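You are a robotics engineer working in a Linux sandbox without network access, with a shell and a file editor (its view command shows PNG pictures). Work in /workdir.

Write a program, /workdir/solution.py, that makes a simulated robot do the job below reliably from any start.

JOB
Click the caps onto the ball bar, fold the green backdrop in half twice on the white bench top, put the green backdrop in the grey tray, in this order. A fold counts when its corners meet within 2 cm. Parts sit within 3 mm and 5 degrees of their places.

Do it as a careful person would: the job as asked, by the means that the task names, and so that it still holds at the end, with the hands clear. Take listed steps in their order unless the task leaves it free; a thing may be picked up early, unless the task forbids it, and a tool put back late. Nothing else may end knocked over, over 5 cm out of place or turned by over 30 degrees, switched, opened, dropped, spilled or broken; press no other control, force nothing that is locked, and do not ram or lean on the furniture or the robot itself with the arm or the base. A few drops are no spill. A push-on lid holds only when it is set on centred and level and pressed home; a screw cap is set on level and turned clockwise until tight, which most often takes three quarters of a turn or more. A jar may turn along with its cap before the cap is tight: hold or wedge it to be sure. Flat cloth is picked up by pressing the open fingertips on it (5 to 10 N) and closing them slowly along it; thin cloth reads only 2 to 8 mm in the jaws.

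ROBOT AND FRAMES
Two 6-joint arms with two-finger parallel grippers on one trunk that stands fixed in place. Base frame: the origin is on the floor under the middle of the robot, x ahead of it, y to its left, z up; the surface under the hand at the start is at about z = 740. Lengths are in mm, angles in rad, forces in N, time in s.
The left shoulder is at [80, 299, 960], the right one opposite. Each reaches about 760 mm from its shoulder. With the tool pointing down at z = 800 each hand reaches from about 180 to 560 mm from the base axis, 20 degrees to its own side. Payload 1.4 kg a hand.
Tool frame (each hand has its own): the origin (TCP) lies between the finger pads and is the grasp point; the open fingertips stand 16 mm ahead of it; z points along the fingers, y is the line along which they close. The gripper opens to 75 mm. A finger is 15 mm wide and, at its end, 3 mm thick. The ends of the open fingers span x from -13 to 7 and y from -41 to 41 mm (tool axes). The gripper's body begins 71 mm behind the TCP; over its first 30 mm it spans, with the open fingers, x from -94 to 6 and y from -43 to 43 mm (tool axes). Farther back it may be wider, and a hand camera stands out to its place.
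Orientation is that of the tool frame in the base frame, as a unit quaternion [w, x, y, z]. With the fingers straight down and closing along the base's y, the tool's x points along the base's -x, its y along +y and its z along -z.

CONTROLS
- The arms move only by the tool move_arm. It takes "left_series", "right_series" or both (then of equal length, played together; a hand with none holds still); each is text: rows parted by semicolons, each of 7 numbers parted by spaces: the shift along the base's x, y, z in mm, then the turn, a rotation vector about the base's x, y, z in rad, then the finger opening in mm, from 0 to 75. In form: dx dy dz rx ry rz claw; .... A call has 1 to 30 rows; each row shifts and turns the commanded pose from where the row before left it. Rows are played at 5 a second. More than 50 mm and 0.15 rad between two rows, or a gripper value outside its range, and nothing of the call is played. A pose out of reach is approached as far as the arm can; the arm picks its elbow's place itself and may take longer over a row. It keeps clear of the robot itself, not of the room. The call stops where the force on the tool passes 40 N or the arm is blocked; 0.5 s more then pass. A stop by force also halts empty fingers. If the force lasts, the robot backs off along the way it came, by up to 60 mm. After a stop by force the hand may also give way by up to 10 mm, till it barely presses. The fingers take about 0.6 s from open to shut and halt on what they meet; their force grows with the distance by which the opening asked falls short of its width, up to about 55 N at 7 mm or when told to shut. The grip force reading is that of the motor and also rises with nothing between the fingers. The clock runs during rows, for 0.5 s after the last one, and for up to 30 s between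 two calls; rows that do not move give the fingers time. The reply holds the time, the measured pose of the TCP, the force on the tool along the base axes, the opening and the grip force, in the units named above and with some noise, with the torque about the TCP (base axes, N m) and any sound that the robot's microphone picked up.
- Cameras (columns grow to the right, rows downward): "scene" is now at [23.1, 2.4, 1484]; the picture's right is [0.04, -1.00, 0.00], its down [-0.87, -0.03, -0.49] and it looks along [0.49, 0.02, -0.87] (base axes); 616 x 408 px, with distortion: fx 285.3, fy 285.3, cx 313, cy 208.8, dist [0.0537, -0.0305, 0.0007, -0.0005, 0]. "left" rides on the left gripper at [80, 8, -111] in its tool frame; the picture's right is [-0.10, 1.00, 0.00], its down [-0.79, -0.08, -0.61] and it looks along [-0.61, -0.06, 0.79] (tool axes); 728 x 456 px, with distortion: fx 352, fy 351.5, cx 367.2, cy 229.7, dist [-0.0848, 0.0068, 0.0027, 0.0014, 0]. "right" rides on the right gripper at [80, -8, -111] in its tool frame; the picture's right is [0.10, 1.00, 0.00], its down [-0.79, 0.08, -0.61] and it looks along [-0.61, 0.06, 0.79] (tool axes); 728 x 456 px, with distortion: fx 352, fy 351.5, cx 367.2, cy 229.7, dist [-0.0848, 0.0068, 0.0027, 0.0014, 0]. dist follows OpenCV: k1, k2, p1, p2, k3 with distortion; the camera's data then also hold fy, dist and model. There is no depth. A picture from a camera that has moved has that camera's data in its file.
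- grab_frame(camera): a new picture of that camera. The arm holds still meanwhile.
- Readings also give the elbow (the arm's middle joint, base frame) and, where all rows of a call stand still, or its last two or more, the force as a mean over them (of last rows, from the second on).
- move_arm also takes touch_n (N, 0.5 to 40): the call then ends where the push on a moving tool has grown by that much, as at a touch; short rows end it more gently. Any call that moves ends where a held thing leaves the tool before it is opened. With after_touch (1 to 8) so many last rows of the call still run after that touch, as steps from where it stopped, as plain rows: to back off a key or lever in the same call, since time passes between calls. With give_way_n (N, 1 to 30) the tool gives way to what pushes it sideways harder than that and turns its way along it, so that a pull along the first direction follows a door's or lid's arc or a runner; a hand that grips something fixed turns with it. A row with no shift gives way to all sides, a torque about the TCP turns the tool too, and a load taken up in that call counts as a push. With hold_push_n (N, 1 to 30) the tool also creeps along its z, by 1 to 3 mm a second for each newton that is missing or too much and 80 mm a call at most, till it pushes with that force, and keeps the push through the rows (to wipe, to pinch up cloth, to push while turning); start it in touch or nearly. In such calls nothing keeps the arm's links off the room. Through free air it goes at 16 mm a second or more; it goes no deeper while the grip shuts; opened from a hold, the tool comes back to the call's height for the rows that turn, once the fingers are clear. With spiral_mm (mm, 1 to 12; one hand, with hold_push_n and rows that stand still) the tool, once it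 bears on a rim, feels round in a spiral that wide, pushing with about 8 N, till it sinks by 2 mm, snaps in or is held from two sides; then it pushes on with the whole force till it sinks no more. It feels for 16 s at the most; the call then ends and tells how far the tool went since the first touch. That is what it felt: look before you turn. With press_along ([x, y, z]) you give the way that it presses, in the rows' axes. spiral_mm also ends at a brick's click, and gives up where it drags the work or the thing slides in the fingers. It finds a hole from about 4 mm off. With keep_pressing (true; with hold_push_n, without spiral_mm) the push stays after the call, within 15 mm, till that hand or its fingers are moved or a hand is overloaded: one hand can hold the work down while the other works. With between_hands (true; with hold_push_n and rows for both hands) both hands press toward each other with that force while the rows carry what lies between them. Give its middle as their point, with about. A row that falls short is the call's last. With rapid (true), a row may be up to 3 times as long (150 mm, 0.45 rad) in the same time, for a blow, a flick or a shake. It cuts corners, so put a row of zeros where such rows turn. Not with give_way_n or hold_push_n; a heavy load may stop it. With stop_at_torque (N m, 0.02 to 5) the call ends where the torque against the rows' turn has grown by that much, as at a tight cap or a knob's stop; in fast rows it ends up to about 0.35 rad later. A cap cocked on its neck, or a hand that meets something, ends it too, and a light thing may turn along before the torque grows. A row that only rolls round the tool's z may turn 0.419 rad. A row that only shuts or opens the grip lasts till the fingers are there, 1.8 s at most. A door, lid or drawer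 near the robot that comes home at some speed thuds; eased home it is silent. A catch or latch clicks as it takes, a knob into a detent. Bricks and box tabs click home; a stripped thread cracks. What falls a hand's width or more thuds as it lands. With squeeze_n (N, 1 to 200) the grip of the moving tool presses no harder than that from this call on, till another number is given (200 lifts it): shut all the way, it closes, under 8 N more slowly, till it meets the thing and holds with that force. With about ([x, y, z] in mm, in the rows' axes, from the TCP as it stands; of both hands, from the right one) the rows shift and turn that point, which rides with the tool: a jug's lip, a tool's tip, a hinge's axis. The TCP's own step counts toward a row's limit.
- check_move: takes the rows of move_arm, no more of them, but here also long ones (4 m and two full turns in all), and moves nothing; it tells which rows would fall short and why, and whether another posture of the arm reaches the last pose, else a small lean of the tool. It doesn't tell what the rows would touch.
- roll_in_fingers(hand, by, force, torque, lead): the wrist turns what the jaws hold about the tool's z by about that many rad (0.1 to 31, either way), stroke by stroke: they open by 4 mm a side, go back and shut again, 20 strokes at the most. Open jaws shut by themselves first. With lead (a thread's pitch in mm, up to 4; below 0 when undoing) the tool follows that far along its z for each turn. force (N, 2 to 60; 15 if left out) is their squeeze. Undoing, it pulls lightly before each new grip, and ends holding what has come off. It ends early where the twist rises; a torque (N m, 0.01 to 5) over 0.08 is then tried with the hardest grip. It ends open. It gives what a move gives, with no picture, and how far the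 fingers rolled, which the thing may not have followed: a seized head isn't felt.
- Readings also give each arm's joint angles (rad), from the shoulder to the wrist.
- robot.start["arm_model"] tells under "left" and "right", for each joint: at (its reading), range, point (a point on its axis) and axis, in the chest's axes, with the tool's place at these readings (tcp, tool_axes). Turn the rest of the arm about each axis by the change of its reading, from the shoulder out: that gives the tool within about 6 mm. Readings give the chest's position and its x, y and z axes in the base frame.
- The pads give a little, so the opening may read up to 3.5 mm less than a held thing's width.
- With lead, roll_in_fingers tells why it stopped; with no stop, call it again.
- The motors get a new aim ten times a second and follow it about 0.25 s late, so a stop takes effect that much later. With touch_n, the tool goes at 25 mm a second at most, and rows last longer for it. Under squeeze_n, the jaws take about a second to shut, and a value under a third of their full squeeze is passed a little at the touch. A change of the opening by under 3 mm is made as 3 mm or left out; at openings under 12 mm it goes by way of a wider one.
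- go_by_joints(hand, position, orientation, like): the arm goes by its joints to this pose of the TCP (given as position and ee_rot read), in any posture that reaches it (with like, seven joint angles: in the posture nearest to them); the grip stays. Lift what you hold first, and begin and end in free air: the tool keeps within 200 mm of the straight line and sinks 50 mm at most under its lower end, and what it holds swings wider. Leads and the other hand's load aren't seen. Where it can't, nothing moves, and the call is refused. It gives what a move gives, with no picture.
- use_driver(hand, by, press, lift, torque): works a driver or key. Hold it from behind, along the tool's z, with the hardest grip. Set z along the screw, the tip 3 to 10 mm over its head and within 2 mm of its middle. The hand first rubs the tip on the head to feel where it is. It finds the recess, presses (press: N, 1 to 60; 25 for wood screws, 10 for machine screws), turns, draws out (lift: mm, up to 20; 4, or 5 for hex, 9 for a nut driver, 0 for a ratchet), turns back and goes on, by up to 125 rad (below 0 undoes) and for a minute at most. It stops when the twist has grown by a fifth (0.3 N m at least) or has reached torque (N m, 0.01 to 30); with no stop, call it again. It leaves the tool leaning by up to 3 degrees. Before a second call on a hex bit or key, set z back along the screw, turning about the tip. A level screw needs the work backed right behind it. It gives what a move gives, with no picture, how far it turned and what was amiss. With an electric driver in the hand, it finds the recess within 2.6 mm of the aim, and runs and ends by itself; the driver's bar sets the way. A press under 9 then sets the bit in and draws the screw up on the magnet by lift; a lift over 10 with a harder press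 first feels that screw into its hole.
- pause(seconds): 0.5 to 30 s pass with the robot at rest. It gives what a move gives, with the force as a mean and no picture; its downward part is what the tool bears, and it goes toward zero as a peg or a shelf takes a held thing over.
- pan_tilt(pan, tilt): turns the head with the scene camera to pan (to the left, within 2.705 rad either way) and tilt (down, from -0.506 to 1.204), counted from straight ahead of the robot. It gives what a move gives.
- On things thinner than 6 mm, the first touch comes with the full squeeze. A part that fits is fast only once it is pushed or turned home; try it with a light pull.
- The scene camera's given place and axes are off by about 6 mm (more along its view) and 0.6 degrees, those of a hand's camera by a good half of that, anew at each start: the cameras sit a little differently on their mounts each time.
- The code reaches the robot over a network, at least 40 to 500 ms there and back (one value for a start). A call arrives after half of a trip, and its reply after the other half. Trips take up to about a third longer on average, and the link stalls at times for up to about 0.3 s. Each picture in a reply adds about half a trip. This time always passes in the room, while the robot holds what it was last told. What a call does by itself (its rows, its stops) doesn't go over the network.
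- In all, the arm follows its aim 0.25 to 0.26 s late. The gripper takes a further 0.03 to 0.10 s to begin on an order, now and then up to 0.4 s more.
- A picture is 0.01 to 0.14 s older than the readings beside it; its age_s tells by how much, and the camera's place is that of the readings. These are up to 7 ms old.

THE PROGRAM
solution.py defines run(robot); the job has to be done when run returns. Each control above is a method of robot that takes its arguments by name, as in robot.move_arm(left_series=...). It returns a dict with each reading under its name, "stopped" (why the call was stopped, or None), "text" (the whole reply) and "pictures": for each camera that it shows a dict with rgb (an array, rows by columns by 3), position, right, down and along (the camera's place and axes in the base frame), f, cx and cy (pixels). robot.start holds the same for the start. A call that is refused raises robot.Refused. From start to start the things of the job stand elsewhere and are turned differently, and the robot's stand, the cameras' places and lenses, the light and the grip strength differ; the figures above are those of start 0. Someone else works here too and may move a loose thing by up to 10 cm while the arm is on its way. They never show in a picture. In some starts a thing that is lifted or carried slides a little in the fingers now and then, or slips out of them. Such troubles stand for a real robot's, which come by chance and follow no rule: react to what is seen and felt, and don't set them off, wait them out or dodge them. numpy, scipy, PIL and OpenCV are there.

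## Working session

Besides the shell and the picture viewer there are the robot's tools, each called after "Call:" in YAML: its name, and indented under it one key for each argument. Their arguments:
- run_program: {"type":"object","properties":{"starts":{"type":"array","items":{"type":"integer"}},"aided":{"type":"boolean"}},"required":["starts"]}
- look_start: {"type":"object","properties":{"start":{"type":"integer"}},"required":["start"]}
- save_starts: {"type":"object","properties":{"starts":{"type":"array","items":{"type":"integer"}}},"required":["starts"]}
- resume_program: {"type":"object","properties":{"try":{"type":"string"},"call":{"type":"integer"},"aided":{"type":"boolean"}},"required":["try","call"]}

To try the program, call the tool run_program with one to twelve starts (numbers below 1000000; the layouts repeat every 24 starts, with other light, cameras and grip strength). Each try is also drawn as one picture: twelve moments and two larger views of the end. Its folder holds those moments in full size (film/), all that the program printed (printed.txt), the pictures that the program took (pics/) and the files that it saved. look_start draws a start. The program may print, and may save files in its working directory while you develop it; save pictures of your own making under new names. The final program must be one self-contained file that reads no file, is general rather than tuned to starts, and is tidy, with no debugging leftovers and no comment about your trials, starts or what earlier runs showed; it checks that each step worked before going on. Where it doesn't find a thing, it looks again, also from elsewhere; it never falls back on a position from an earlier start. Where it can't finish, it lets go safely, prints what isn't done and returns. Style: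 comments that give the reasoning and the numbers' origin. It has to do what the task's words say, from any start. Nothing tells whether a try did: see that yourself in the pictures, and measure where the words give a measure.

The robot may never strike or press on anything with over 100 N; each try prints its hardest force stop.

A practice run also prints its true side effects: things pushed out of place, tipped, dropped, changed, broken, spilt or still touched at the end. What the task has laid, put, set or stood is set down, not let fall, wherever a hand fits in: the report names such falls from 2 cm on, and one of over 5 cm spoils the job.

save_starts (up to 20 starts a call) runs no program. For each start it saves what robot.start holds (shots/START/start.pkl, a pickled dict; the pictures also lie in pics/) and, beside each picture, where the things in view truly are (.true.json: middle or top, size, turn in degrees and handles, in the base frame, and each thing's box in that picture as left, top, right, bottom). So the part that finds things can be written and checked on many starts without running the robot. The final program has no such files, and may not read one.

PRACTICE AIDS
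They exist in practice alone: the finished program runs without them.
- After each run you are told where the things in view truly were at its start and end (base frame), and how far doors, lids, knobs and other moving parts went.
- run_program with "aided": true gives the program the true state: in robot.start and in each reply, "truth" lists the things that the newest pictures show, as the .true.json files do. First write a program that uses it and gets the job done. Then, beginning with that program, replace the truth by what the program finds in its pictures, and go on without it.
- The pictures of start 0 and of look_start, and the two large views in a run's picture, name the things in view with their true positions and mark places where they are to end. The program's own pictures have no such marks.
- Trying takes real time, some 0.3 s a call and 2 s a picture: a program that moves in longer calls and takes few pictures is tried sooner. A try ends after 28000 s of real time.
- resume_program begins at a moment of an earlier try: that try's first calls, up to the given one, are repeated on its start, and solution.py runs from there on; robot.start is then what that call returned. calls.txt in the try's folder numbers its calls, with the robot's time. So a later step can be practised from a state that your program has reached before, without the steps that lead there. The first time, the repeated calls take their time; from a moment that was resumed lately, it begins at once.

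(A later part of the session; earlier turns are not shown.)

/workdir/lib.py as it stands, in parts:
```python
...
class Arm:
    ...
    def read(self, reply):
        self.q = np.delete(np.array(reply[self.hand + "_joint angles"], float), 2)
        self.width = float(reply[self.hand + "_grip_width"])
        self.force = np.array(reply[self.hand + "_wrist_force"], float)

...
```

```bash
cd /workdir; grep -v "^  tray\|^  sides" runs/207_start96/log.txt | head -120 | cut -c1-200; echo ------; grep -v "^  tray\|^  sides" runs/207_start104/log.txt | head -70 | cut -c1-200
```

```text
survey 71.3 0 [436.3  43.8   3.3] [305.9 378.2] 0.95
  true0 [[278, 225], [296, -154], [604, -137], [582, 241]] top 752.0
  pinch plan [436.6  43.4   3.3] [436.6  43.4   3.3] [10.   9.   7.9] [10.   9.   7.9]
  hover [2, 2] [(2, np.float64(1.4450116551551155)), (2, np.float64(1.4825093590411966))] [True, True] [[-4, 0], [-2, -1], [-3, -1], [-5, 2]]
  press left [-1.3 -1.9  0.7] [-0.4  0.2 -0.1] 14.8
  press right [-3.1  0.3  0.5] [-0.4  0.5  0.1] 16.6
  middle left -0.6 297.7
  middle right -0.3 302.3
  pinched t 173.2 l e[-1. -1. -0.] w2.4 r e[-2. -1.  0.] w5.4
  middle left 8.7 250.7
  middle right 1.0 272.8
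survey 187.0 0 [441.3  46.2   1.5] [292.1 382.7] 0.95
  true0 [[303, 235], [303, -150], [603, -135], [582, 241]] top 756.0
  pinch plan [442.6  46.8   1.7] [442.6  46.8   1.7] [10.   9.   7.9] [10.   9.   7.9]
  hover [2, 2] [(2, np.float64(0.810010067234047)), (2, np.float64(0.13071779547091328))] [True, True] [[-4, 0], [-3, -1], [-5, -2], [-5, 3]]
  press left [-1.1 -1.1  0.8] [-0.2 -0.1 -0.1] 14.7
  press right [-1.1  1.6  0.9] [-0.1  0.3  0.1] 15.2
  middle left -1.2 273.2
  middle right -1.7 293.2
  pinched t 215.1 l e[-1. -1. -0.] w2.2 r e[-2. -0. -0.] w2.2
  middle left inf 245.1
  middle right -0.8 272.1
survey 228.6 0 [438.8  45.1   2. ] [293.5 384.8] 0.95
  true0 [[298, 233], [300, -152], [604, -136], [579, 242]] top 753.0
  pinch plan [439.8  45.7   2.2] [439.8  45.7   2.2] [10.   9.   7.9] [10.   9.   7.9]
  hover [2, 2] [(2, np.float64(0.4846422707023327)), (2, np.float64(1.5872190038276586))] [True, True] [[-5, -1], [-4, -1], [-6, 0], [-7, 3]]
  press left [-1.6 -1.2  0.3] [-0.7  0.3  0.1] 15.4
  press right [-1.2  1.   0.5] [-0.2  0.4  0.1] 15.6
  middle left 0.1 274.9
  middle right -0.7 297.7
  pinched t 258.3 l e[-1. -2. -1.] w8.4 r e[-1. -0. -0.] w2.2
  middle left inf 249.1
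  middle right -0.5 272.6
survey 271.8 0 [437.2  44.2   1.8] [293.7 384.5] 0.95
  true0 [[295, 231], [300, -153], [602, -136], [580, 240]] top 752.0
  pinch plan [438.2  44.5   2.1] [438.2  44.5   2.1] [10.   9.   7.9] [10.   9.   7.9]
  hover [2, 2] [(2, np.float64(0.18445072088325437)), (2, np.float64(0.16917363820087586))] [True, True] [[-5, -1], [-5, -2], [-6, -1], [-6, 2]]
  press left [-1.6 -1.   0.6] [-0.5  0.1 -0.1] 14.4
  press right [-1.6  1.9  0.5] [-0.   0.5  0.1] 16.9
  middle left -0.3 278.8
  middle right -0.3 296.4
  pinched t 303.0 l e[-2. -2. -1.] w2.4 r e[-1.  0.  0.] w5.7
  middle left inf 248.1
  middle right 0.3 270.3
survey 316.4 0 [436.1  43.4   2.7] [294.3 385.9] 0.95
  true0 [[293, 230], [300, -156], [605, -136], [574, 245]] top 754.0
  pinch plan [437.   44.    2.8] [437.   44.    2.8] [10.   9.   7.9] [10.   9.   7.9]
  hover [2, 2] [(2, np.float64(0.40191691061599616)), (2, np.float64(0.08660284348709442))] [True, True] [[-5, -1], [-5, -2], [-6, -2], [-6, 1]]
  press left [-3.9 -1.4  0.5] [-0.1  0.3 -0.2] 16.4
  press right [-1.1  0.8  0.2] [-0.   0.4 -0.1] 14.5
  middle left 1.6 274.9
  middle right -0.7 299.9
  pinched t 347.3 l e[-2. -1. -1.] w7.0 r e[-2.  2. -0.] w2.2
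  strip plan [366.   34.8   0. ] [10. 10. 10. 10.] 300 [35, 35]
  hang t 355.7 l e[-4. -1. -5.] w1.9 r e[-2.  0. -4.] w2.2
  span358 [[570, 220], [575, -167]] [13, 6, 33] [1, 11, 3] top 921.0
survey 375.6 1 [448.7  31.7  -1.4] [152.4 392.4] 0.91
  true0 [[536, 219], [524, -168]] [-27, 10, 2] [0, 13, 2] top 753.0
  press right [-2.1  0.7 -0.4] [-0.3  0.6  0.3] 16.2
  bite 41.341335310311166 31
  press right [-0.2  0.7 -0.6] [-0.3  0.4  0.1] 16.6
  bite 40.858581911027564 31
  hooked L0 draw40 r10 miss0.6 w8.6 [[536, 212], [521, -175]] [-27, 9, 2] [1, 32, 43] top 785.0
survey 409.2 1 [448.5  23.4  -1.4] [151.8 393.7] 0.91
  true3 [[536, 212], [524, -176]] [-27, 9, 2] [0, 14, 2] top 753.0
  press right [-0.8  0.2 -0.7] [-0.4  0.4 -0.1] 17.3
  bite 40.95643104918657 31
  hooked L0 draw33 r10 miss0.7 w2.7 [[536, 202], [502, -174]] [-27, 9, 2] [20, 27, 23] top 792.0
  turn x-11 y-248 rot2 [[534, 69], [499, -200]] [-27, 9, 2] [24, 36, 22] top 962.0
  down [3, 6, 6, 8] [535, 80, 741] [[-15, -63, 17], [-1, -26, 40], [-28, 8, 2]] MAX 73 top 782.0
survey 445.9 2 [454.2  -7.6   2.4] [160.8 194.7] 0.88
  true3 [535, 80, 741] [[3, 8, 11], [2, 5, 2], [-28, 8, 2]] MAX 32 top 769.0
  press right [-0.8 -0.7 -3.1] [-0.4  0.6 -0. ] 9.2
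survey 464.4 2 [456.2 -17.9  -1.9] [161.1 194.8] 0.88
  true2 [543, 62, 741] [[5, 9, 5], [3, 5, 2], [-26, 12, 2]] MAX 31 top 769.0
  press right [-1.3  0.1 -2.8] [-0.4  0.7  0. ] 9.1
survey 486.1 2 [466.3 -30.2  -2. ] [158.8 193.8] 0.87
  true1 [555, 48, 741] [[2, 8, 4], [3, 5, 2], [-26, 12, 2]] MAX 29 top 769.0
  press right [-3.5 -1.  -2.6] [-0.5  0.8 -0.1] 9.1
survey 508.3 2 [478.3 -42.2  -0.8] [159.1 193.6] 0.86
  true0 [565, 39, 741] [[2, 8, 4], [2, 5, 2], [-27, 11, 2]] MAX 29 top 769.0
  where [ -5. 407.  -4. 214. 149. 195. 158. 389.]
  press right [-2.4 -1.1 -1.2] [-0.8  0.8  0.2] 18.7
  bite 55.25665251833286 31
  slung w7.8 [559, 35, 741] [[1, 9, 4], [2, 5, 2], [-27, 9, 2]] MAX 29 top 770.0
  RES T35(3) [9, 1] D [-5, -7, -4, -1] MAX 28 end 54 lean 5
  RES T50(14) [24, -11] D [-9, -6, 9, -3] MAX 22 end 49 lean 5
  RES T65(20) [16, -2] D [4, 4, 17, -17] MAX 27 end 44 lean 6
  true0 [494, -299, 745] [[-19, 18, 5], [-17, 12, 3], [-25, 8, 2]] MAX 26 top 771.0
------
  TIGHT 30.657453489232182 [15, -25, 17, -25, -68, -84, -8, -41, -9, -41, -96, -117, 17, -25, 17, -25, -68, -84] [ 0.6  0.3  2.3 -0.   2.3  1.2] [ 0.6 -0.1  2.5  0.4  2.  -1.3]
survey 44.2 0 [538.9 -48.8   4.7] [301.9 373.5] 0.96
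  true0 [[375, 124], [408, -254], [714, -226], [679, 150]] top 752.0
  TIGHT 41.93959991636655 [-25, -5, -10, 9, -47, -77, -29, -10, -11, 4, -68, -106, 12, 7, -2, -2, -47, -77] [ 0.6 -0.   2.5  0.1  1.6 -1.5] [ 0.5 -0.   2.5  0.2  1.5  1.5]
  pinch plan [541.5 -51.2   5.1] [541.5 -51.2   5.1] [-3.6  7.9  7.9] [10.   9.   7.9]
  hover [2, 2] [(2, np.float64(1.2472369139963706)), (2, np.float64(0.6237734493381254))] [True, True] [[-2, 0], [-3, 0], [-1, -1], [-3, 3]]
  press left [-1.2  0.4  2.1] [0.3 0.2 0.1] 16.7
  press right [-0.  -0.9 -1.9] [ 0.1  0.1 -0.2] 14.9
  middle left -0.1 294.9
  middle right -0.5 301.7
  pinched t 140.9 l e[2. 2. 1.] w2.1 r e[-2. -1. -3.] w2.5
  middle left 7.7 257.3
  middle right -0.5 274.4
survey 153.2 0 [542.3 -48.5   2.5] [293.  381.7] 0.95
  true0 [[399, 136], [405, -248], [710, -229], [678, 150]] top 754.0
  pinch plan [543.2 -47.6   2.6] [543.2 -47.6   2.6] [-8.5  1.5  7.9] [10.   9.   7.9]
  hover [2, 2] [(2, np.float64(1.0726678775586553)), (2, np.float64(1.1358336743297235))] [True, True] [[-3, -1], [-3, 0], [-4, -1], [-3, 1]]
  press left [-3.4 -0.8  0.9] [ 0.2  0.4 -0.1] 16.2
  press right [ 0.1  0.3 -2.3] [ 0. -0. -0.] 15.0
  middle left 2.4 274.0
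  middle right -1.3 298.6
  pinched t 184.3 l e[ 1. -0.  1.] w2.1 r e[-2. -1. -3.] w2.5
  middle left -7.6 258.4
  middle right -0.8 272.9
survey 197.1 0 [541.9 -49.3   2.1] [292.4 382.2] 0.95
  true0 [[400, 138], [404, -248], [708, -228], [679, 148]] top 755.0
  pinch plan [542.9 -48.4   2.3] [542.9 -48.4   2.3] [-9.8  0.1  7.9] [10.   9.   7.9]
  hover [2, 2] [(2, np.float64(0.7147834551749055)), (2, np.float64(1.0520974176063789))] [True, True] [[-2, -1], [-4, -1], [-5, -1], [-4, 0]]
  press left [-2.7 -0.3  0.6] [0.1 0.3 0. ] 16.1
  press right [-0.8  1.8 -2.9] [0.1 0.2 0.2] 16.7
  middle left 1.8 272.9
  middle right -0.2 298.9
  pinched t 225.9 l e[-1.  0.  0.] w2.3 r e[-2. -3. -3.] w5.5
  middle left 2.0 242.5
  middle right -0.5 274.5
  strip plan [390.  -68.1   0. ] [10. 10. 10. 10.] 287 [35, 35]
  hang t 234.4 l e[-3.  0. -5.] w2.3 r e[-4.  2. -4.] w2.1
  span358 [[600, 131], [594, -258]] [11, -5, 3] [9, 2, 6] top 924.0
survey 254.1 1 [464.3 -66.4   0.9] [145.6 384.7] 0.93
  true0 [[518, 131], [547, -255]] [16, -5, 1] [-1, -1, 2] top 754.0
  press right [-1.4  0.2 -2.6] [-0.1  0.  -0. ] 16.2
  bite 41.156035610136605 31
  press right [-2.1  1.  -2.4] [-0.2  0.2  0. ] 16.3
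  bite 40.812971385923845 31
  hooked L0 draw19 r10 miss0.5 w4.2 [[519, 123], [522, -254]] [16, -6, 1] [7, 22, 19] top 787.0
  turn x-23 y-231 rot5 [[530, 5], [523, -269]] [17, -7, 1] [8, 22, 15] top 957.0
  down [3, 6, 5, 5] [530, 3, 741] [[-1, -70, 16], [4, -43, 47], [17, -6, 1]] MAX 71 top 788.0
survey 296.5 2 [481.2 -94.2   4.4] [151.7 190.1] 0.87
  true3 [530, 3, 741] [[19, -1, 12], [9, 15, 4], [17, -6, 2]] MAX 22 top 779.0
  press right [-2.8  0.2 -3.4] [-0.3  0.5 -0.1] 8.6
survey 317.8 2 [ 481.5 -106.5   -1.6] [152.2 192.2] 0.87
  true2 [540, -16, 741] [[20, -2, 7], [12, 15, 2], [17, -8, 1]] MAX 23 top 779.0
  press right [-3.4 -1.2 -3.2] [-0.5  0.4  0.1] 7.9
survey 336.8 2 [ 491.8 -114.8   -3.2] [151.6 196.6] 0.88
  true1 [553, -28, 741] [[21, -3, 7], [13, 13, 1], [16, -8, 1]] MAX 22 top 770.0
  press right [-2.4  0.5 -3.7] [-0.2  0.1  0.2] 7.4
survey 357.9 2 [ 496.7 -122.4   -3.2] [152.3 196.7] 0.9
  true0 [558, -35, 741] [[22, -4, 7], [15, 12, 1], [18, -9, 1]] MAX 23 top 763.0
  where [-66. 447. -94. 259.  56. 228.  84. 430.]
  press right [-1.3 -0.7 -3.7] [-0.9  0.2  0.2] 19.4
  bite 53.551297977058574 31
  slung w8.2 [549, -43, 741] [[21, -1, 7], [14, 14, 1], [17, -7, 1]] MAX 22 top 774.0
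  RES T65(4) [-4, 22] D [8, 3, 5, -3] MAX 21 end 51 lean 7
  RES T35(1) [8, 22] D [-7, -7, -6, -1] MAX 22 end 61 lean 7
  RES T50(0) [3, 19] D [-3, -3, -6, -4] MAX 19 end 69 lean 7
  true0 [575, -387, 745] [[15, 2, 7], [12, 14, 5], [2, -1, 1]] MAX 19 top 778.0
```

```bash
cd /workdir; cat x90.py; grep -B8 -A6 "passed it" runs/207_start102/log.txt | cut -c1-420 | head -40
```

```text
def mk(t):return [(180,45,0),(140,60,t*.3),(85,66,t),(0,62,t),(-58,38,t),(-74,20,t),(-66,14,-5)]
PATHS={'T35':mk(-35),'T50':mk(-50),'T65':mk(-65)}
def stow(rig,corners,least):
    room,opening,h=rig.room,FOLD_BITE+FOLD_GAP,'right'
    rig.travel(h,shifted(fold_hook(room,corners).pose(),80*UP),opening);c=look_at_sides(rig,corners,20,{RIGHT});corners=corners if c is None else c
    hook=fold_hook(room,corners);hook.set_down(rig,14,2);hook.shut(rig,14);rig.look(h);meet(rig,f"  slung w{rig.arms[h].width}")
    x,y,_=in_frame(room.tray,hook.pin);yaw0=frame_of(corners)[2]
    def pose(along,z,side=0):
        s=np.clip((along-60)/max(y-60,1),0,1)
        return least_lean(rig,lambda lean:on_tips(from_frame(room.tray,[LANE+s*(x-LANE),along,CLOTH_Z+z]),tool_axes(room.tray[2]+s*(yaw0-room.tray[2]),lean,side*DEG)),FOLD_LEAN)
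    def state():
        rig.look(h);e=in_frame(room.tray,cloth(rig));d=e[1:]-e[0];return np.r_[d[:,1],d[0,0]].round().astype(int),int(np.linalg.norm(e[:,None]-e,axis=-1).max()),int(e[0,1])
    names=list(PATHS);S=int(__import__('os').getcwd().split('start')[-1]);names=names[S%3:]+names[:S%3]
    for n in names:
        a=state();way=[pose(y-3,18)]+[pose(*p) for p in PATHS[n]]
        if rate_poses(rig,h,[way],20)[0]<0:P('  RES',n,'infeasible',rate_poses(rig,h,[[p] for p in way],20).round().astype(int).tolist());way=[pose(y-3,18)]+[pose(*p) for p in mk(-25)]
        carry(rig,{h:way[:-1]},12);m=state();carry(rig,{h:way[-1:]},12);b=state();n+=f'({m[0][0]})'
        pass
        P('  RES',n,a[0][[0,3]].tolist(),'D',(b[0]-a[0]).tolist(),'MAX',b[1],'end',b[2],'lean',max(round(np.arcsin(p[1][0,2])/DEG) for p in way))
        if n[:3]==names[-1]:break
        carry(rig,{h:[pose(-40,60),pose(20,150),pose(30,195),pose(y+130,195)]},25);rig.note(rig.robot.pause(seconds=1))
        carry(rig,{h:[pose(y+128,172),pose(y+70,138),pose(y+12,50),pose(y,14)]},12)
    lift_off(rig,[h],26);view,corners,fill=survey_cloth(rig);meet(rig,'  true0');raise SystemExit
def run(robot):
    rig=Rig(robot);get_bearings(rig)
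    try:fold_and_stow(rig,set())
    except SystemExit:pass
  true0 [[498, 228], [503, -160]] [-1, -2, 2] [1, 2, 1] top 746.0
  sides right {0, 1, 2} [ 3.6  0.1 -0.2  0.2  0.5 -2.3  2.8  0.1] ['', '', [-3, 1], [3, 2]]
  press right [-1.4  1.3 -2.2] [-0.4  0.4  0.1] 16.9
  bite 40.718397278006975 31
  hooked L0 draw10 r10 miss0.4 w5.9 [[500, 222], [487, -153]] [-1, -3, 2] [10, 12, 11] top 783.0
  sides right {2, 3} [ 0.  23.6  0.   0.   5.9  0.1 -0.9 18.5] ['', '', '', [-4, 1]]
  turn x-9 y-248 rot2 [[504, 123], [483, -158]] [-1, -3, 2] [15, 18, 11] top 951.0
  down [3, 6, 6, 5] [502, 125, 741] [[-3, -58, 19], [4, -43, 31], [-1, -2, 2]] MAX 61 top 772.0
  REPLY 189.4 ['stopped in row 6 (right hand): the force on the tool passed its limit at 40 N (the readings are from after the stop); the commanded pose is now the measured one'] ('left', array([-0.5,  0.7,  0.6]), [0.03, -0.19, 1.5, 0.97, 1.59, 0.12], array([ 399. ,  290.5, 1155.1])) ('right', array([-4. , -4.8, -0.2]), [0.78, 1.29, 0.51, 1.17, 1.49, 0.79], array([410.9,  94.2, 795.5]))
STOPPED stopped in row 6 (right hand): the force on the tool passed its limit at 40 N (the readings are from after the stop); the commanded pose is now the measured one
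  tray scene [ 399.  -331.2    4.4] (107, 107, 99)
survey 195.4 2 [428.9  28.7   2.9] [157.7 192.9] 0.93
  true3 [502, 126, 741] [[1, -3, 12], [2, 0, 6], [-1, -3, 2]] MAX 12 top 757.0
  press right [-5.2 -0.8 -2.4] [-0.2  0.9  0.3] 9.5
  tray scene [ 399.  -331.1    4.4] (107, 107, 99)
survey 215.8 2 [432.7  32.8   0.3] [157.7 192.8] 0.93
```

```bash
cd /workdir; ls runs/207_start96 | head -30; ls runs/207_start96/pics | wc -l; grep -n "grab_frame" runs/207_start96/calls.txt | sed -n 10,32p | cut -c1-120; ls runs/207_start102/film; grep -n "189\.\|188\.\|187\.\|186\." runs/207_start102/calls.txt | cut -c1-700
```

```text
calls.txt
film
film.png
log.txt
pics
printed.txt
solution.py
state0.pkl
state0.pkl.room
state1.pkl
state1.pkl.room
state10.pkl
state10.pkl.room
state2.pkl
state2.pkl.room
state3.pkl
state3.pkl.room
state4.pkl
state4.pkl.room
state5.pkl
state5.pkl.room
state6.pkl
state6.pkl.room
state7.pkl
state7.pkl.room
state8.pkl
state8.pkl.room
state9.pkl
state9.pkl.room
168
34:34 75.2 s grab_frame
37:37 79.8 s grab_frame
41:41 88.2 s grab_frame
44:44 93.0 s grab_frame
49:49 102.8 s grab_frame
52:52 107.2 s grab_frame
55:55 112.4 s grab_frame
58:58 119.7 s grab_frame
61:61 125.3 s grab_frame
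65:65 133.9 s grab_frame
68:68 139.7 s grab_frame
75:75 154.1 s grab_frame
76:76 154.4 s grab_frame
83:83 163.3 s grab_frame
84:84 163.7 s grab_frame
89:89 173.4 s grab_frame
90:90 173.7 s grab_frame
97:97 187.2 s grab_frame
102:102 197.3 s grab_frame
103:103 197.6 s grab_frame
111:111 207.9 s grab_frame
112:112 208.2 s grab_frame
117:117 215.4 s grab_frame
00_0s.png
01_20s.png
02_45s.png
03_71s.png
04_97s.png
05_123s.png
06_151s.png
07_185s.png
08_216s.png
09_257s.png
10_322s.png
11_360s.png
116:116 186.1 s move_arm
117:117 187.9 s move_arm
118:118 189.4 s move_arm
```

```bash
cd /workdir; ls runs/207_start96/pics | grep png | sed -n 18,40p | tr '\n' ' '; cat mont.py | head -20; python3 - <<'E'
import json,glob
for f in sorted(glob.glob('runs/207_start102/pics/*scene*.json'))[:1]: print(f)
E
ls runs/207_start102/pics | grep png | tr '\n' ' '
```

```text
066_right.png 069_right.png 074_right.png 077_right.png 082_right.png 086_right.png 094_left.png 095_right.png 103_left.png 104_right.png 110_left.png 111_right.png 120_scene.png 126_left.png 127_right.png 136_left.png 137_right.png 142_left.png 143_right.png 151_scene.png 156_left.png 157_right.png 165_left.png import sys,cv2,numpy as np
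def mont(files,out,cols,scale=1.0,labels=None):
    ims=[cv2.imread(f) if isinstance(f,str) else f for f in files]
    h=max(i.shape[0] for i in ims);w=max(i.shape[1] for i in ims)
    rows=(len(ims)+cols-1)//cols
    M=np.zeros((rows*h,cols*w,3),np.uint8)
    for k,i in enumerate(ims):
        i=i.copy()
        lab=labels[k] if labels else (files[k].split('/')[-1] if isinstance(files[k],str) else str(k))
        cv2.putText(i,lab,(5,18),0,0.55,(0,255,255),2)
        M[k//cols*h:k//cols*h+i.shape[0],k%cols*w:k%cols*w+i.shape[1]]=i
    if scale!=1:M=cv2.resize(M,None,fx=scale,fy=scale,interpolation=cv2.INTER_AREA if scale<1 else cv2.INTER_CUBIC)
    cv2.imwrite(out,M)
if __name__=='__main__':
    mont(sys.argv[4:],sys.argv[1],int(sys.argv[2]),float(sys.argv[3]))
runs/207_start102/pics/000_scene.json
000_left.png 000_right.png 000_scene.png 004_scene.png 007_left.png 011_left.png 015_left.png 020_left.png 024_left.png 028_left.png 032_left.png 035_scene.png 038_left.png 042_left.png 047_left.png 053_right.png 056_right.png 060_right.png 064_right.png 067_right.png 072_right.png 076_right.png 084_left.png 085_right.png 096_left.png 097_right.png 103_left.png 104_right.png 109_scene.png 121_scene.png 124_right.png 131_right.png 134_right.png 136_right.png 139_right.png 147_scene.png 160_scene.png 173_scene.png 186_scene.png 189_right.png 195_right.png 201_right.png 203_right.png 204_right.png 208_right.png 210_right.png 215_right.png 218_right.png 221_right.png 225_right.png 229_right.png 231_right.png 237_scene.png 
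```

View /workdir/runs/207_start102/film/07_185s.png

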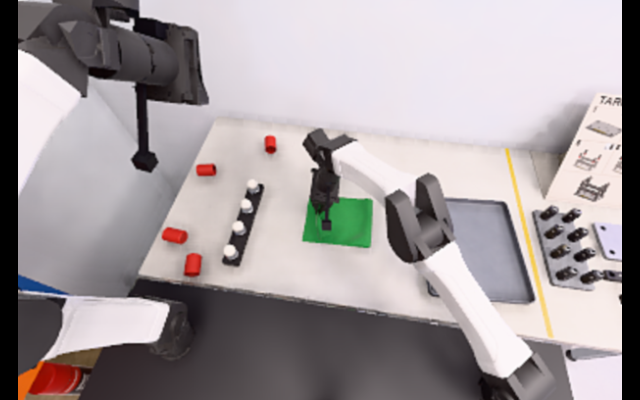

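```bash
cd /workdir; p=runs/207_start96/pics; python3 mont.py /tmp/m.png 2 0.9 $p/103_left.png $p/110_left.png $p/136_left.png $p/142_left.png $p/104_right.png $p/111_right.png
```

```text
(no output)
```

View /tmp/m.png

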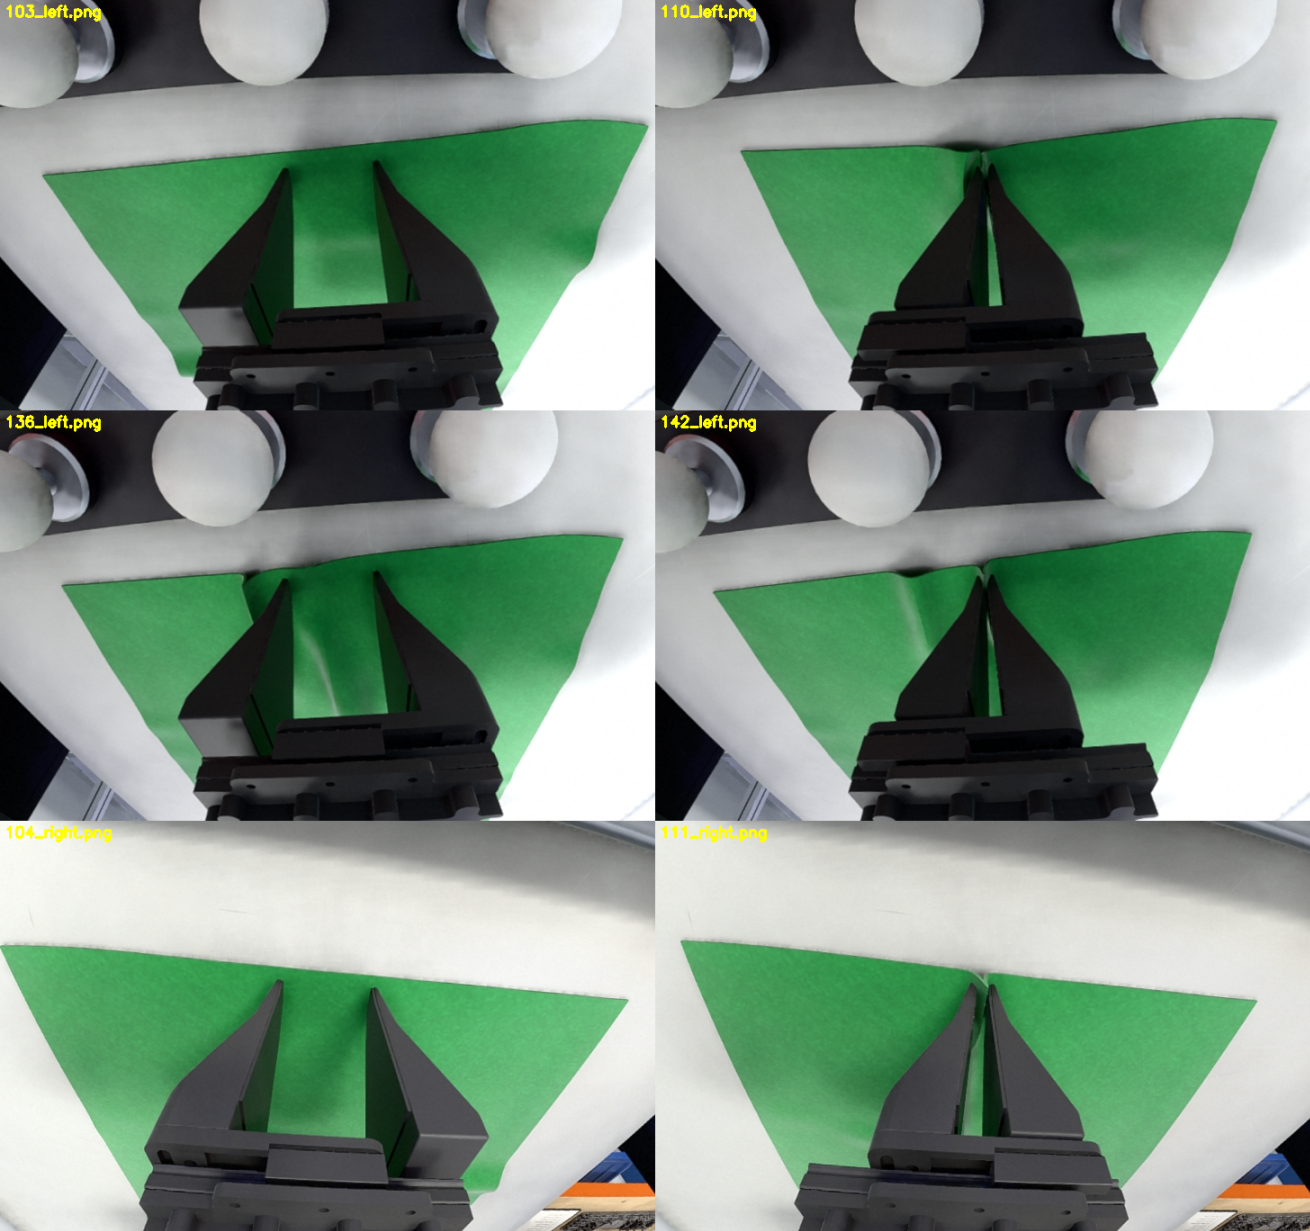

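```bash
cd /workdir; cat > t60.py <<'E'
import glob,re,sys
for f in sorted(glob.glob('runs/*_start*/log.txt')):
    run=int(f.split('/')[1].split('_')[0])
    if run<150: continue
    L=open(f).read().split('\n');out=[];pre={};state=None;rej=False
    for i,l in enumerate(L):
        if l.startswith('  pinched'):
            pre={x.split()[1]:x.split()[2:] for x in L[i-2:i] if x.startswith('  middle')}
            post={x.split()[1]:x.split()[2:] for x in L[i+1:i+3] if x.startswith('  middle')}
            w=re.findall(r'w([\d.]+)',l)
            s=' '.join(f"{h[0]}:{pre.get(h,['?','?'])[0]}/{float(pre[h][1]) if h in pre else 0:.0f}>{post.get(h,['?','0'])[0]}/{float(post.get(h,['?','0'])[1]):.0f}w{ww}" for h,ww in zip(('left','right'),w))
            out.append(s)
        if l.startswith('survey') and l.split()[2]=='1':
            m=re.findall(r'\[(-?\d+), (-?\d+), (-?\d+)\]',L[i+1]);e=[(int(a),int(b)) for a,b,c in m[:2]]
            bad=max(abs(e[0][0]),abs(e[1][0]))>6 if len(e)==2 else True
            if out and (len(out)>1 or bad) : print(f.split('/')[1],e,' || '.join(out))
            elif out: globals()['N']=globals().get('N',0)+1
            break
print('single good',N)
E
python3 t60.py | cut -c1-330
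```

```text
155_start2 [(-22, 7), (3, 11)] l:?/0>?/0w3.0 r:?/0>?/0w5.0
195_start11 [(1, -4), (-12, -2)] l:?/0>?/0w4.9 r:?/0>?/0w5.2
195_start2 [(1, -5), (-10, 0)] l:?/0>?/0w5.6 r:?/0>?/0w5.3
195_start9 [(1, -5), (-13, -2)] l:?/0>?/0w2.2 r:?/0>?/0w2.2
197_start18 [(25, -1), (1, 0)] l:?/0>?/0w1.9 r:?/0>?/0w5.7
197_start19 [(27, -12), (-2, -9)] l:?/0>?/0w2.6 r:?/0>?/0w5.5
197_start9 [(26, -6), (14, -2)] l:?/0>?/0w1.9 r:?/0>?/0w2.2
201_start16 [(25, -7), (24, -1)] l:?/0>?/0w5.4 r:?/0>?/0w5.2
201_start21 [(24, -8), (26, -2)] l:?/0>?/0w1.9 r:?/0>?/0w2.3
201_start9 [(0, -5), (-16, -1)] l:?/0>?/0w1.9 r:?/0>?/0w5.9
204_start63 [(1, -4), (-8, -1)] l:-0.3/299>-1.0/272w2.0 r:-2.2/296>-1.8/262w5.9
204_start68 [(2, -2), (1, 5)] l:-0.9/300>0.6/271w6.7 r:-0.1/301>-8.9/256w2.2 || l:1.4/291>1.7/267w6.2 r:-0.5/277>3.4/268w6.2
205_start80 [(13, -8), (0, -4)] l:-0.1/296>3.2/265w4.7 r:1.1/301>1.3/272w6.5
205_start81 [(1, -1), (4, 5)] l:1.3/298>0.9/270w5.5 r:-0.6/296>-8.3/252w2.1 || l:1.2/293>1.1/272w5.7 r:-0.7/285>0.5/255w2.2
207_start104 [(16, -5), (-1, -1)] l:-0.1/295>7.7/257w2.1 r:-0.5/302>-0.5/274w2.5 || l:2.4/274>-7.6/258w2.1 r:-1.3/299>-0.8/273w2.5 || l:1.8/273>2.0/242w2.3 r:-0.2/299>-0.5/274w5.5
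207_start96 [(-27, 10), (0, 13)] l:-0.6/298>8.7/251w2.4 r:-0.3/302>1.0/273w5.4 || l:-1.2/273>inf/245w2.2 r:-1.7/293>-0.8/272w2.2 || l:0.1/275>inf/249w8.4 r:-0.7/298>-0.5/273w2.2 || l:-0.3/279>inf/248w2.4 r:-0.3/296>0.3/270w5.7 || l:1.6/275>?/0w7.0 r:-0.7/300>?/0w2.2
207_start98 [(1, -8), (-10, -1)] l:1.8/312>-0.2/284w3.2 r:-1.8/300>-1.6/271w6.8
single good 88
```

```bash
cd /workdir; cat src/c_motion.py | grep -n "def \|class " | cut -c1-150
```

```text
16:class Stopped(Exception):
20:def as_text(rows):
24:def unstretched(q):
31:class Arm:
34:    def __init__(self, hand, calibration, reply):
43:    def read(self, reply):
49:    def band(self):
60:    def pull(self):
65:    def pose(self):
70:    def target(self):
74:    def angles(self, pose):
77:    def give(self, force):
82:    def rows_to(self, command, opening):
89:    def step_to(self, q, opening, extra=0.0):
97:class Rig:
100:    def __init__(self, robot):
109:    def note(self, reply):
116:    def play(self, rows, **options):
136:    def anchor(self, hand):
151:    def follow(self, paths, opening=None, **options):
156:    def lines(self, ways, step=20.0, opening=None, **options):
166:    def line(self, hand, *poses, **options):
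169:    def joint_path(self, start, end):
173:    def swing(self, goals, opening=None):
179:    def path_clearance(self, hand, path, opening, held=None, **spared):
191:    def allows(self, hand, path):
205:    def paths_to(self, hand, pose):
217:    def travel(self, hand, pose, opening=None, held=None):
236:    def back_off(self, hand):
249:    def go_home(self, *hands):
254:    def settle(self, hand, pose=None, within=1.2, tries=14):
281:    def grip(self, openings, rows=3, **options):
286:    def turn_head(self, pan, tilt):
291:    def as_view(self, camera, picture):
302:    def look(self, camera):
311:def let_go(rig):
334:def viewpoints(rig, hand, target, ranges):
346:def track_bar(rig, view, unsure=()):
362:def calibrate(rig, hand, target, learn, count, ranges, turns=np.inf):
383:def get_bearings(rig):
```

```bash
cd /workdir; cat b.sh; cat x70.py; cat xv.py; cat t49.py | head -30; grep -n "def dump" -A14 xdev*.py src/*.py | cut -c1-220 | head -40; sed -n 97,135p src/c_motion.py; sed -n 311,332p src/c_motion.py
```

```text
#!/bin/bash
cd /workdir; rm -f cnt; python3 build.py xdev2.py $@ xend.py
def run(robot):
    by_start(VAR)
    rig=Rig(robot);get_bearings(rig)
    fold_and_stow(rig,set())
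VAR=[((72,73,74,75,76,77),dict(ND=97.)),((78,79,80,81,82,83),dict(ND=118.))]
import json,time
from t47 import *
rig0=load('runs/197_start18/state1.pkl')
for s in range(24):
    th={t['name']:t for t in json.load(open(f'shots/{s}/pics/000_scene.true.json'))['things']}
    rig=rig0;room=rig.room;bar=th['ball bar']['centre'];cal=rig.calibration
    cal.set_landmark('bar',np.array([bar[0],bar[1],0.]),[1,1,.01]);room.frame=cal.bar.copy()
    t=th['tray'];room.tray=np.array([*t['top'][:2],(t['yaw']+90)*DEG]);c=raised(th['green backdrop']['own_corners'])
    k=np.argmin(c[:,0]-c[:,1]);c=np.roll(c,-k,0)
    import io,contextlib
    f=io.StringIO()
    with contextlib.redirect_stdout(f):
        t0=time.time();place,tilts=plan_pinch(rig,c)
        if place is not None:c=place;p2,tilts=plan_pinch(rig,c)
        plan_strip(rig,c,356,tilts)
    print(s,bar[:2],room.tray[:2],'drawn' if place is not None else '',[round(t/DEG) for t in tilts.values()],f.getvalue().splitlines()[-1][12:],round(time.time()-t0,1))
xdev.py:30:def dump(rig,name='state.pkl',**more):
xdev.py-31-    pickle.dump((rig.calibration.__dict__,{h:{k:v for k,v in a.__dict__.items() if k!='calibration'} for h,a in rig.arms.items()},more),open(name,'wb'));pickle.dump({k:v for k,v in rig.room.__dict__.items() if
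xdev.py-32-def restore(robot,path):
xdev.py-33-    rig=Rig(robot);d=pickle.load(open(path,'rb'));rig.calibration.__dict__.update(d[0])
xdev.py-34-    c=rig.calibration
xdev.py-35-    if len(c.x)==59:
xdev.py-36-        i=np.r_[0:21,24:45,48:65];x=np.zeros(65);x[i]=c.x;C=np.eye(65)*1e-4;C[np.ix_(i,i)]=c.cov;c.x,c.cov=x,C
xdev.py-37-        for o in(12,36):c.x[o:o+6]+=c.ARM_USUAL[12:18]
xdev.py-38-    for h in SIDE:rig.arms[h].__dict__.update(d[1][h])
xdev.py-39-    import os
xdev.py-40-    rig.room.frame=rig.calibration.bar.copy()
xdev.py-41-    if os.path.exists(path+'.room'):rig.room.__dict__.update(pickle.load(open(path+'.room','rb')))
xdev.py-42-    rig.note(robot.start);rig.more=d[2] if len(d)>2 else {};return rig
xdev.py-43-def cloth(rig):
xdev.py-44-    c=T(rig,'green backdrop');return np.array(c[0]['own_corners']) if c else None
--
xdev.py:225:def dump_views(rig):
xdev.py-226-    for v,_ in rig.views:v.field={k:f.astype(np.float16) for k,f in v.field.items() if 0}
xdev.py-227-    pickle.dump([(v.__dict__,c) for v,c in rig.views],open('views.pkl','wb'))
xdev.py-228-def tilt_of(a,pose,d):return turn_between(pose[1],a.pose[1])@np.cross(d,UP)/DEG
xdev.py-229-def hook_pinch(rig,h,edge,d,R,bite=43,gap=8,F=8,lead=0,thick=1.7,tilt=1,first=True,cams=(),stepw=8,fade=0.0):
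xdev.py-230-    a=rig.arms[h];w=bite+gap
xdev.py-231-    pose=press_pose(raised(edge+(bite-w/2)*d,740),turn((thick/w+tilt*DEG)*np.cross(d,UP))@R,w)
xdev.py-232-    if first:rig.swing({h:a.angles(shifted(pose,50*UP))},opening=w)
xdev.py-233-    lines(rig,{h:[shifted(pose,18*UP),shifted(pose,14*UP),shifted(pose,11*UP)]},opening=w)
xdev.py-234-    rig.settle(h,shifted(pose,11*UP),within=1.2,tries=3)
xdev.py-235-    rows=[a.step_to(a.angles(shifted(pose,z*UP)),w) for z in(7,3,0)];e=a.give(-F*UP)
xdev.py-236-    rig.play({h:rows+[a.step_to(a.goal,w,e*t) for t in(.5,1,1)]});pics(rig,*cams)
xdev.py-237-    P('press',h,a.pose[0]-pose[0],'tilt',tilt_of(a,pose,d),a.force[2])
xdev.py-238-    pose=shifted(pose,(a.pose[0][2]-pose[0][2])*UP);p0=a.pose[0];out=[];x=w
xdev.py-239-    while x>0:
--
xdev2.py:10:def dump(rig,name='state.pkl',**more):
xdev2.py-11-    pickle.dump((rig.calibration.__dict__,{h:{k:v for k,v in a.__dict__.items() if k!='calibration'} for h,a in rig.arms.items()},more),open(name,'wb'));pickle.dump({k:v for k,v in rig.room.__dict__.items() i
xdev2.py-12-def restore(robot,path):
xdev2.py-13-    rig=Rig(robot);d=pickle.load(open(path,'rb'));rig.calibration.__dict__.update(d[0])
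xdev2.py-14-    for h in SIDE:rig.arms[h].__dict__.update(d[1][h])
xdev2.py-15-    rig.room.__dict__.update(pickle.load(open(path+'.room','rb')))
xdev2.py-16-    rig.note(robot.start);rig.more=d[2];return rig
xdev2.py-17-def cloth(rig):
class Rig:
    """Moves the arms in true coordinates and takes calibrated pictures."""

    def __init__(self, robot):
        self.robot = robot
        self.calibration = Calibration()
        self.room = Room(self.calibration)
        self.arms = {hand: Arm(hand, self.calibration, robot.start) for hand in SIDE}
        self.reply = robot.start
        self.clicks = 0
        self.head = None

    def note(self, reply):
        self.reply = reply
        self.clicks += "snap" in reply["text"] or "click" in reply["text"]
        for arm in self.arms.values():
            arm.read(reply)
        return reply

    def play(self, rows, **options):
        """Plays {hand: rows} together, splitting rows that are too long for move_arm."""
        count = max(len(series) for series in rows.values())
        table = np.array([list(series) + [np.r_[np.zeros(6), series[-1][6]]] * (count - len(series))
                          for series in rows.values()])
        size = np.maximum(np.linalg.norm(table[..., :3], axis=2) / ROW_SHIFT,
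                          np.linalg.norm(table[..., 3:6], axis=2) / ROW_TURN)
        parts = np.maximum(np.ceil(size.max(0)), 1).astype(int)
        table[..., :6] /= parts[:, None]
        table = np.repeat(table, parts, axis=1)
        for first in range(0, table.shape[1], 30):
            series = {hand + "_series": as_text(part[first:first + 30]) for hand, part in zip(rows, table)}
            self.note(self.robot.move_arm(**series, **options))
            if self.reply["stopped"] or "out of reach" in self.reply["text"]:
                # The robot has changed the commanded pose to about where the arm got to.
                for arm in (self.arms[hand] for hand in rows):
                    arm.lead = arm.lead * ("now the measured one" not in self.reply["text"])
                    arm.goal, arm.told, arm.adrift = arm.q, forward(arm.hand, arm.q + arm.lead), True
                raise Stopped(self.reply["stopped"] or "a pose was out of reach")

def let_go(rig):
    """Sets down whatever the hands hold, where they are, and lifts them clear."""
    for hand in SIDE:
        rig.anchor(hand)
    full = {hand: arm for hand, arm in rig.arms.items() if arm.opening == 0 and arm.width > 0.8}
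    if full:
        try:
            rig.lines({hand: [shifted(arm.target, min(BENCH_Z + 30 - arm.target[0][2], 0) * UP)] for hand, arm in full.items()},
                      10, touch_n=15)
        except Stopped:
            pass  # it has touched down
        try:
            rig.grip({hand: min(arm.width + 25, OPEN) for hand, arm in full.items()})
        except Stopped:
            pass
    for hand in SIDE:
        rig.back_off(hand)


# --------------------------------------------------------------------------------------
# Looking round
# --------------------------------------------------------------------------------------
```

```bash
cd /workdir; cat src/b_zroom.py; cat src/f*.py
```

```text
# --------------------------------------------------------------------------------------
# Clearances
# --------------------------------------------------------------------------------------

ARM_BALLS = 15  # how many of body_balls belong to the arm's links


def hand_balls(hand, opening):
    """Rows (x, y, z, radius), in tool axes, of points and balls that outline a gripper."""
    balls = [[x, s * (opening / 2 + depth), z, 0] for s in (1, -1) for z, back, thickness in FINGER_SECTIONS
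             for x in np.linspace(7, back, int((7 - back) / 16) + 2) for depth in ({thickness, 1} if z < 0 else {thickness})]
    balls += [[x, y, z, 0] for x in (6, -27, -60, -94) for y in (-45, -22, 0, 22, 45) for z in (-64, -100)]
    s = SIDE[hand]
    balls += [[87, 9 * s, -120, 18], [55, 5 * s, -121, 7], [25, 3 * s, -121, 7]]  # the camera on its stalk
    return np.array(balls + [[-44, 0, -125, 32], [-44, 0, -166, 38]], float)


def body_balls(hand, pose, opening):
    """Centres and radii of the gripper's balls, then the arm's, for one pose or many."""
    position, axes = pose
    local = hand_balls(hand, opening)
    q = inverse(hand, position, axes)[0][..., None, :]
    # In the arm's upright plane, a point is the complex number (outward + i * upward).
    upper = 1j * np.exp(-1j * q[..., 1])
    fore = upper * np.exp(-1j * q[..., 2])
    elbow = 20 + UPPER_ARM * upper
    plane = np.concatenate([20 + UPPER_ARM * upper * np.linspace(0.2, 0.8, 5), elbow + fore * [25j, 40 + 45j],
                            elbow + fore * (np.linspace(40, FOREARM[0], 7) + 1j * FOREARM[2]),
                            elbow + fore * (FOREARM[0] + 1j * FOREARM[2] + 40 * np.exp(-1j * q[..., 3]))], -1)
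    azimuth = -SIDE[hand] * q[..., 0]
    links = arm_root(hand) + np.stack([plane.real * np.cos(azimuth), plane.real * np.sin(azimuth), plane.imag], -1)
    centres = position[..., None, :] + local[:, :3] @ np.swapaxes(axes, -1, -2)
    return np.concatenate([centres, links], -2), np.r_[local[:, 3], [45] * 5, 68, 68, [42] * 7, 38]


def gap_between(first, second):
    """The least distance between two sets of balls."""
    apart = np.linalg.norm(first[0][..., :, None, :] - second[0][..., None, :, :], axis=-1)
    return (apart - first[1][:, None] - second[1]).min((-1, -2))


def box_distance(points, low, high):
    out = np.maximum(np.asarray(low) - points, points - np.asarray(high))
    return np.minimum(out.max(-1), 0) + np.linalg.norm(np.maximum(out, 0), axis=-1)


def cylinder_distance(points, centre, axis, radius, length):
    along = (points - centre) @ axis
    across = np.sqrt(np.maximum(((points - centre) ** 2).sum(-1) - along ** 2, 0)) - radius
    along = np.abs(along) - length / 2
    return np.minimum(np.maximum(across, along), 0) + np.hypot(np.maximum(across, 0), np.maximum(along, 0))


# The room as measured in pictures, in the bar's frame (along it, across it, height).
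BENCH_LOW, BENCH_HIGH = np.array([-180.0, -780]), np.array([410.0, 225])  # the part used for the job
RACK_CORNER = (-280.0, 190.0)
# The robot's own platform, widened by the 10 mm that its motion planner keeps off it.
PLATFORM_LOW, PLATFORM_HIGH = (-500, -455, 784), (175, 455, 903)


class Room:
    """What the arms have to keep clear of."""

    def __init__(self, calibration):
        self.calibration = calibration
        self.frame = None  # the bar's pose as first found; the furniture is placed by it
        self.caps = []  # the loose ones, as (centre, axis toward the open end)
        self.capped = set()
        self.tray = None  # (x, y, heading)

    def inside_bench(self, points):
        """How far points are inside the bench top's outline."""
        local = in_frame(self.frame, points)[..., :2]
        return np.minimum(local - BENCH_LOW, BENCH_HIGH - local).min(-1)

    def seat(self, ball):
        return from_frame(self.calibration.bar, [BALL_SPOTS[ball], 0, SEATED_Z])

    def distance(self, points, cap=None, ball=None):
        """From each point to the nearest thing on or behind the bench, but for one cap or ball."""
        local, slab = in_frame(self.frame, points), np.array([BAR_LENGTH / 2, BAR_WIDTH / 2, BAR_TOP])
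        found = [BENCH_HIGH[0] - local[..., 0],  # the wall behind the bench
                 box_distance(in_frame(self.calibration.bar, points), -slab, slab)]
        found += [cylinder_distance(points, self.seat(k), UP, CAP_RADIUS, CAP_LENGTH) if k in self.capped else
                  cylinder_distance(points, self.seat(k) - 5 * UP, UP, COLLAR_RADIUS, CAP_LENGTH)
                  for k in range(4) if k != ball]
        found += [cylinder_distance(points, *other, CAP_RADIUS, CAP_LENGTH) for other in self.caps if other is not cap]
        if self.tray is not None:
            local = in_frame(self.tray, points)
            found.append(np.maximum(box_distance(local, (*-TRAY_HALF, 0), (*TRAY_HALF, TRAY_RIM)),
                                    -box_distance(local, (*(4 - TRAY_HALF), 0), (*(TRAY_HALF - 4), 2000))))
        return np.min(found, 0)

    def clearance(self, hand, pose, opening, **spared):
        """How far the arm is from touching anything. The fingertips may go down to the bench.

        The farther a part is behind the fingertips, the less surely it is placed, so it is
        counted up to 6 mm larger.
        """
        centres, radii = body_balls(hand, pose, opening)
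        radii = radii + 6 * np.clip(np.r_[(-hand_balls(hand, opening)[:, 2] - 10) / 60, np.ones(ARM_BALLS)], 0, 1)
        tips = np.r_[hand_balls(hand, opening)[:, 2] > 0, np.zeros(ARM_BALLS, bool)]
        height = centres[..., 2] - BENCH_Z
        gap = np.minimum(self.distance(centres, **spared), np.where(tips & (height > 1.5), height + 10, height)) - radii
        gripper = centres[..., :-ARM_BALLS, :]
        own = np.minimum(box_distance(gripper, PLATFORM_LOW, PLATFORM_HIGH),
                         cylinder_distance(gripper, arm_root(hand), UP, 66, 220)) - radii[:-ARM_BALLS]
        # The elbow may have to pass the rack closely. Its outline includes a margin, so a mm counts as four.
        rack = box_distance(in_frame(self.frame, centres), (-2000, RACK_CORNER[1], 0), (RACK_CORNER[0], 2000, 2000)) - radii
        return np.minimum(np.minimum(gap, 4 * rack).min(-1), own.min(-1))

    def ease(self, hand, pose, opening, **spared):
        """For many poses, the least of: clearance, reach left over, and joint travel left (100 to a rad)."""
        q, spare = self.calibration.motor_angles(hand, pose)
        rating = np.minimum(spare, 100 * np.minimum(q - JOINT_LOW, JOINT_HIGH - q).min(-1))
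        some = rating > 0
        rating[some] = np.minimum(rating[some], self.clearance(hand, (pose[0][some], pose[1][some]), opening, **spared))
        return rating


# --------------------------------------------------------------------------------------
# The job
# --------------------------------------------------------------------------------------

STEPS = {"caps": "click the caps onto the ball bar", "fold": "fold the backdrop twice", "stow": "put the backdrop in the tray"}


def run(robot):
    rig, done = Rig(robot), set()
    try:
        get_bearings(rig)
        click_caps(rig)
        done.add("caps")
        fold_and_stow(rig, done)
    except (Failure, Stopped, robot.Refused) as trouble:
        P("FAILED", repr(trouble))  #DEV
        print(f"Gave up: {trouble}. Not done:", "; ".join(text for step, text in STEPS.items() if step not in done))
        try:
            let_go(rig)
            rig.go_home(*SIDE)
        except (Stopped, robot.Refused):
            print("A hand could not be taken back to its resting place.")
```

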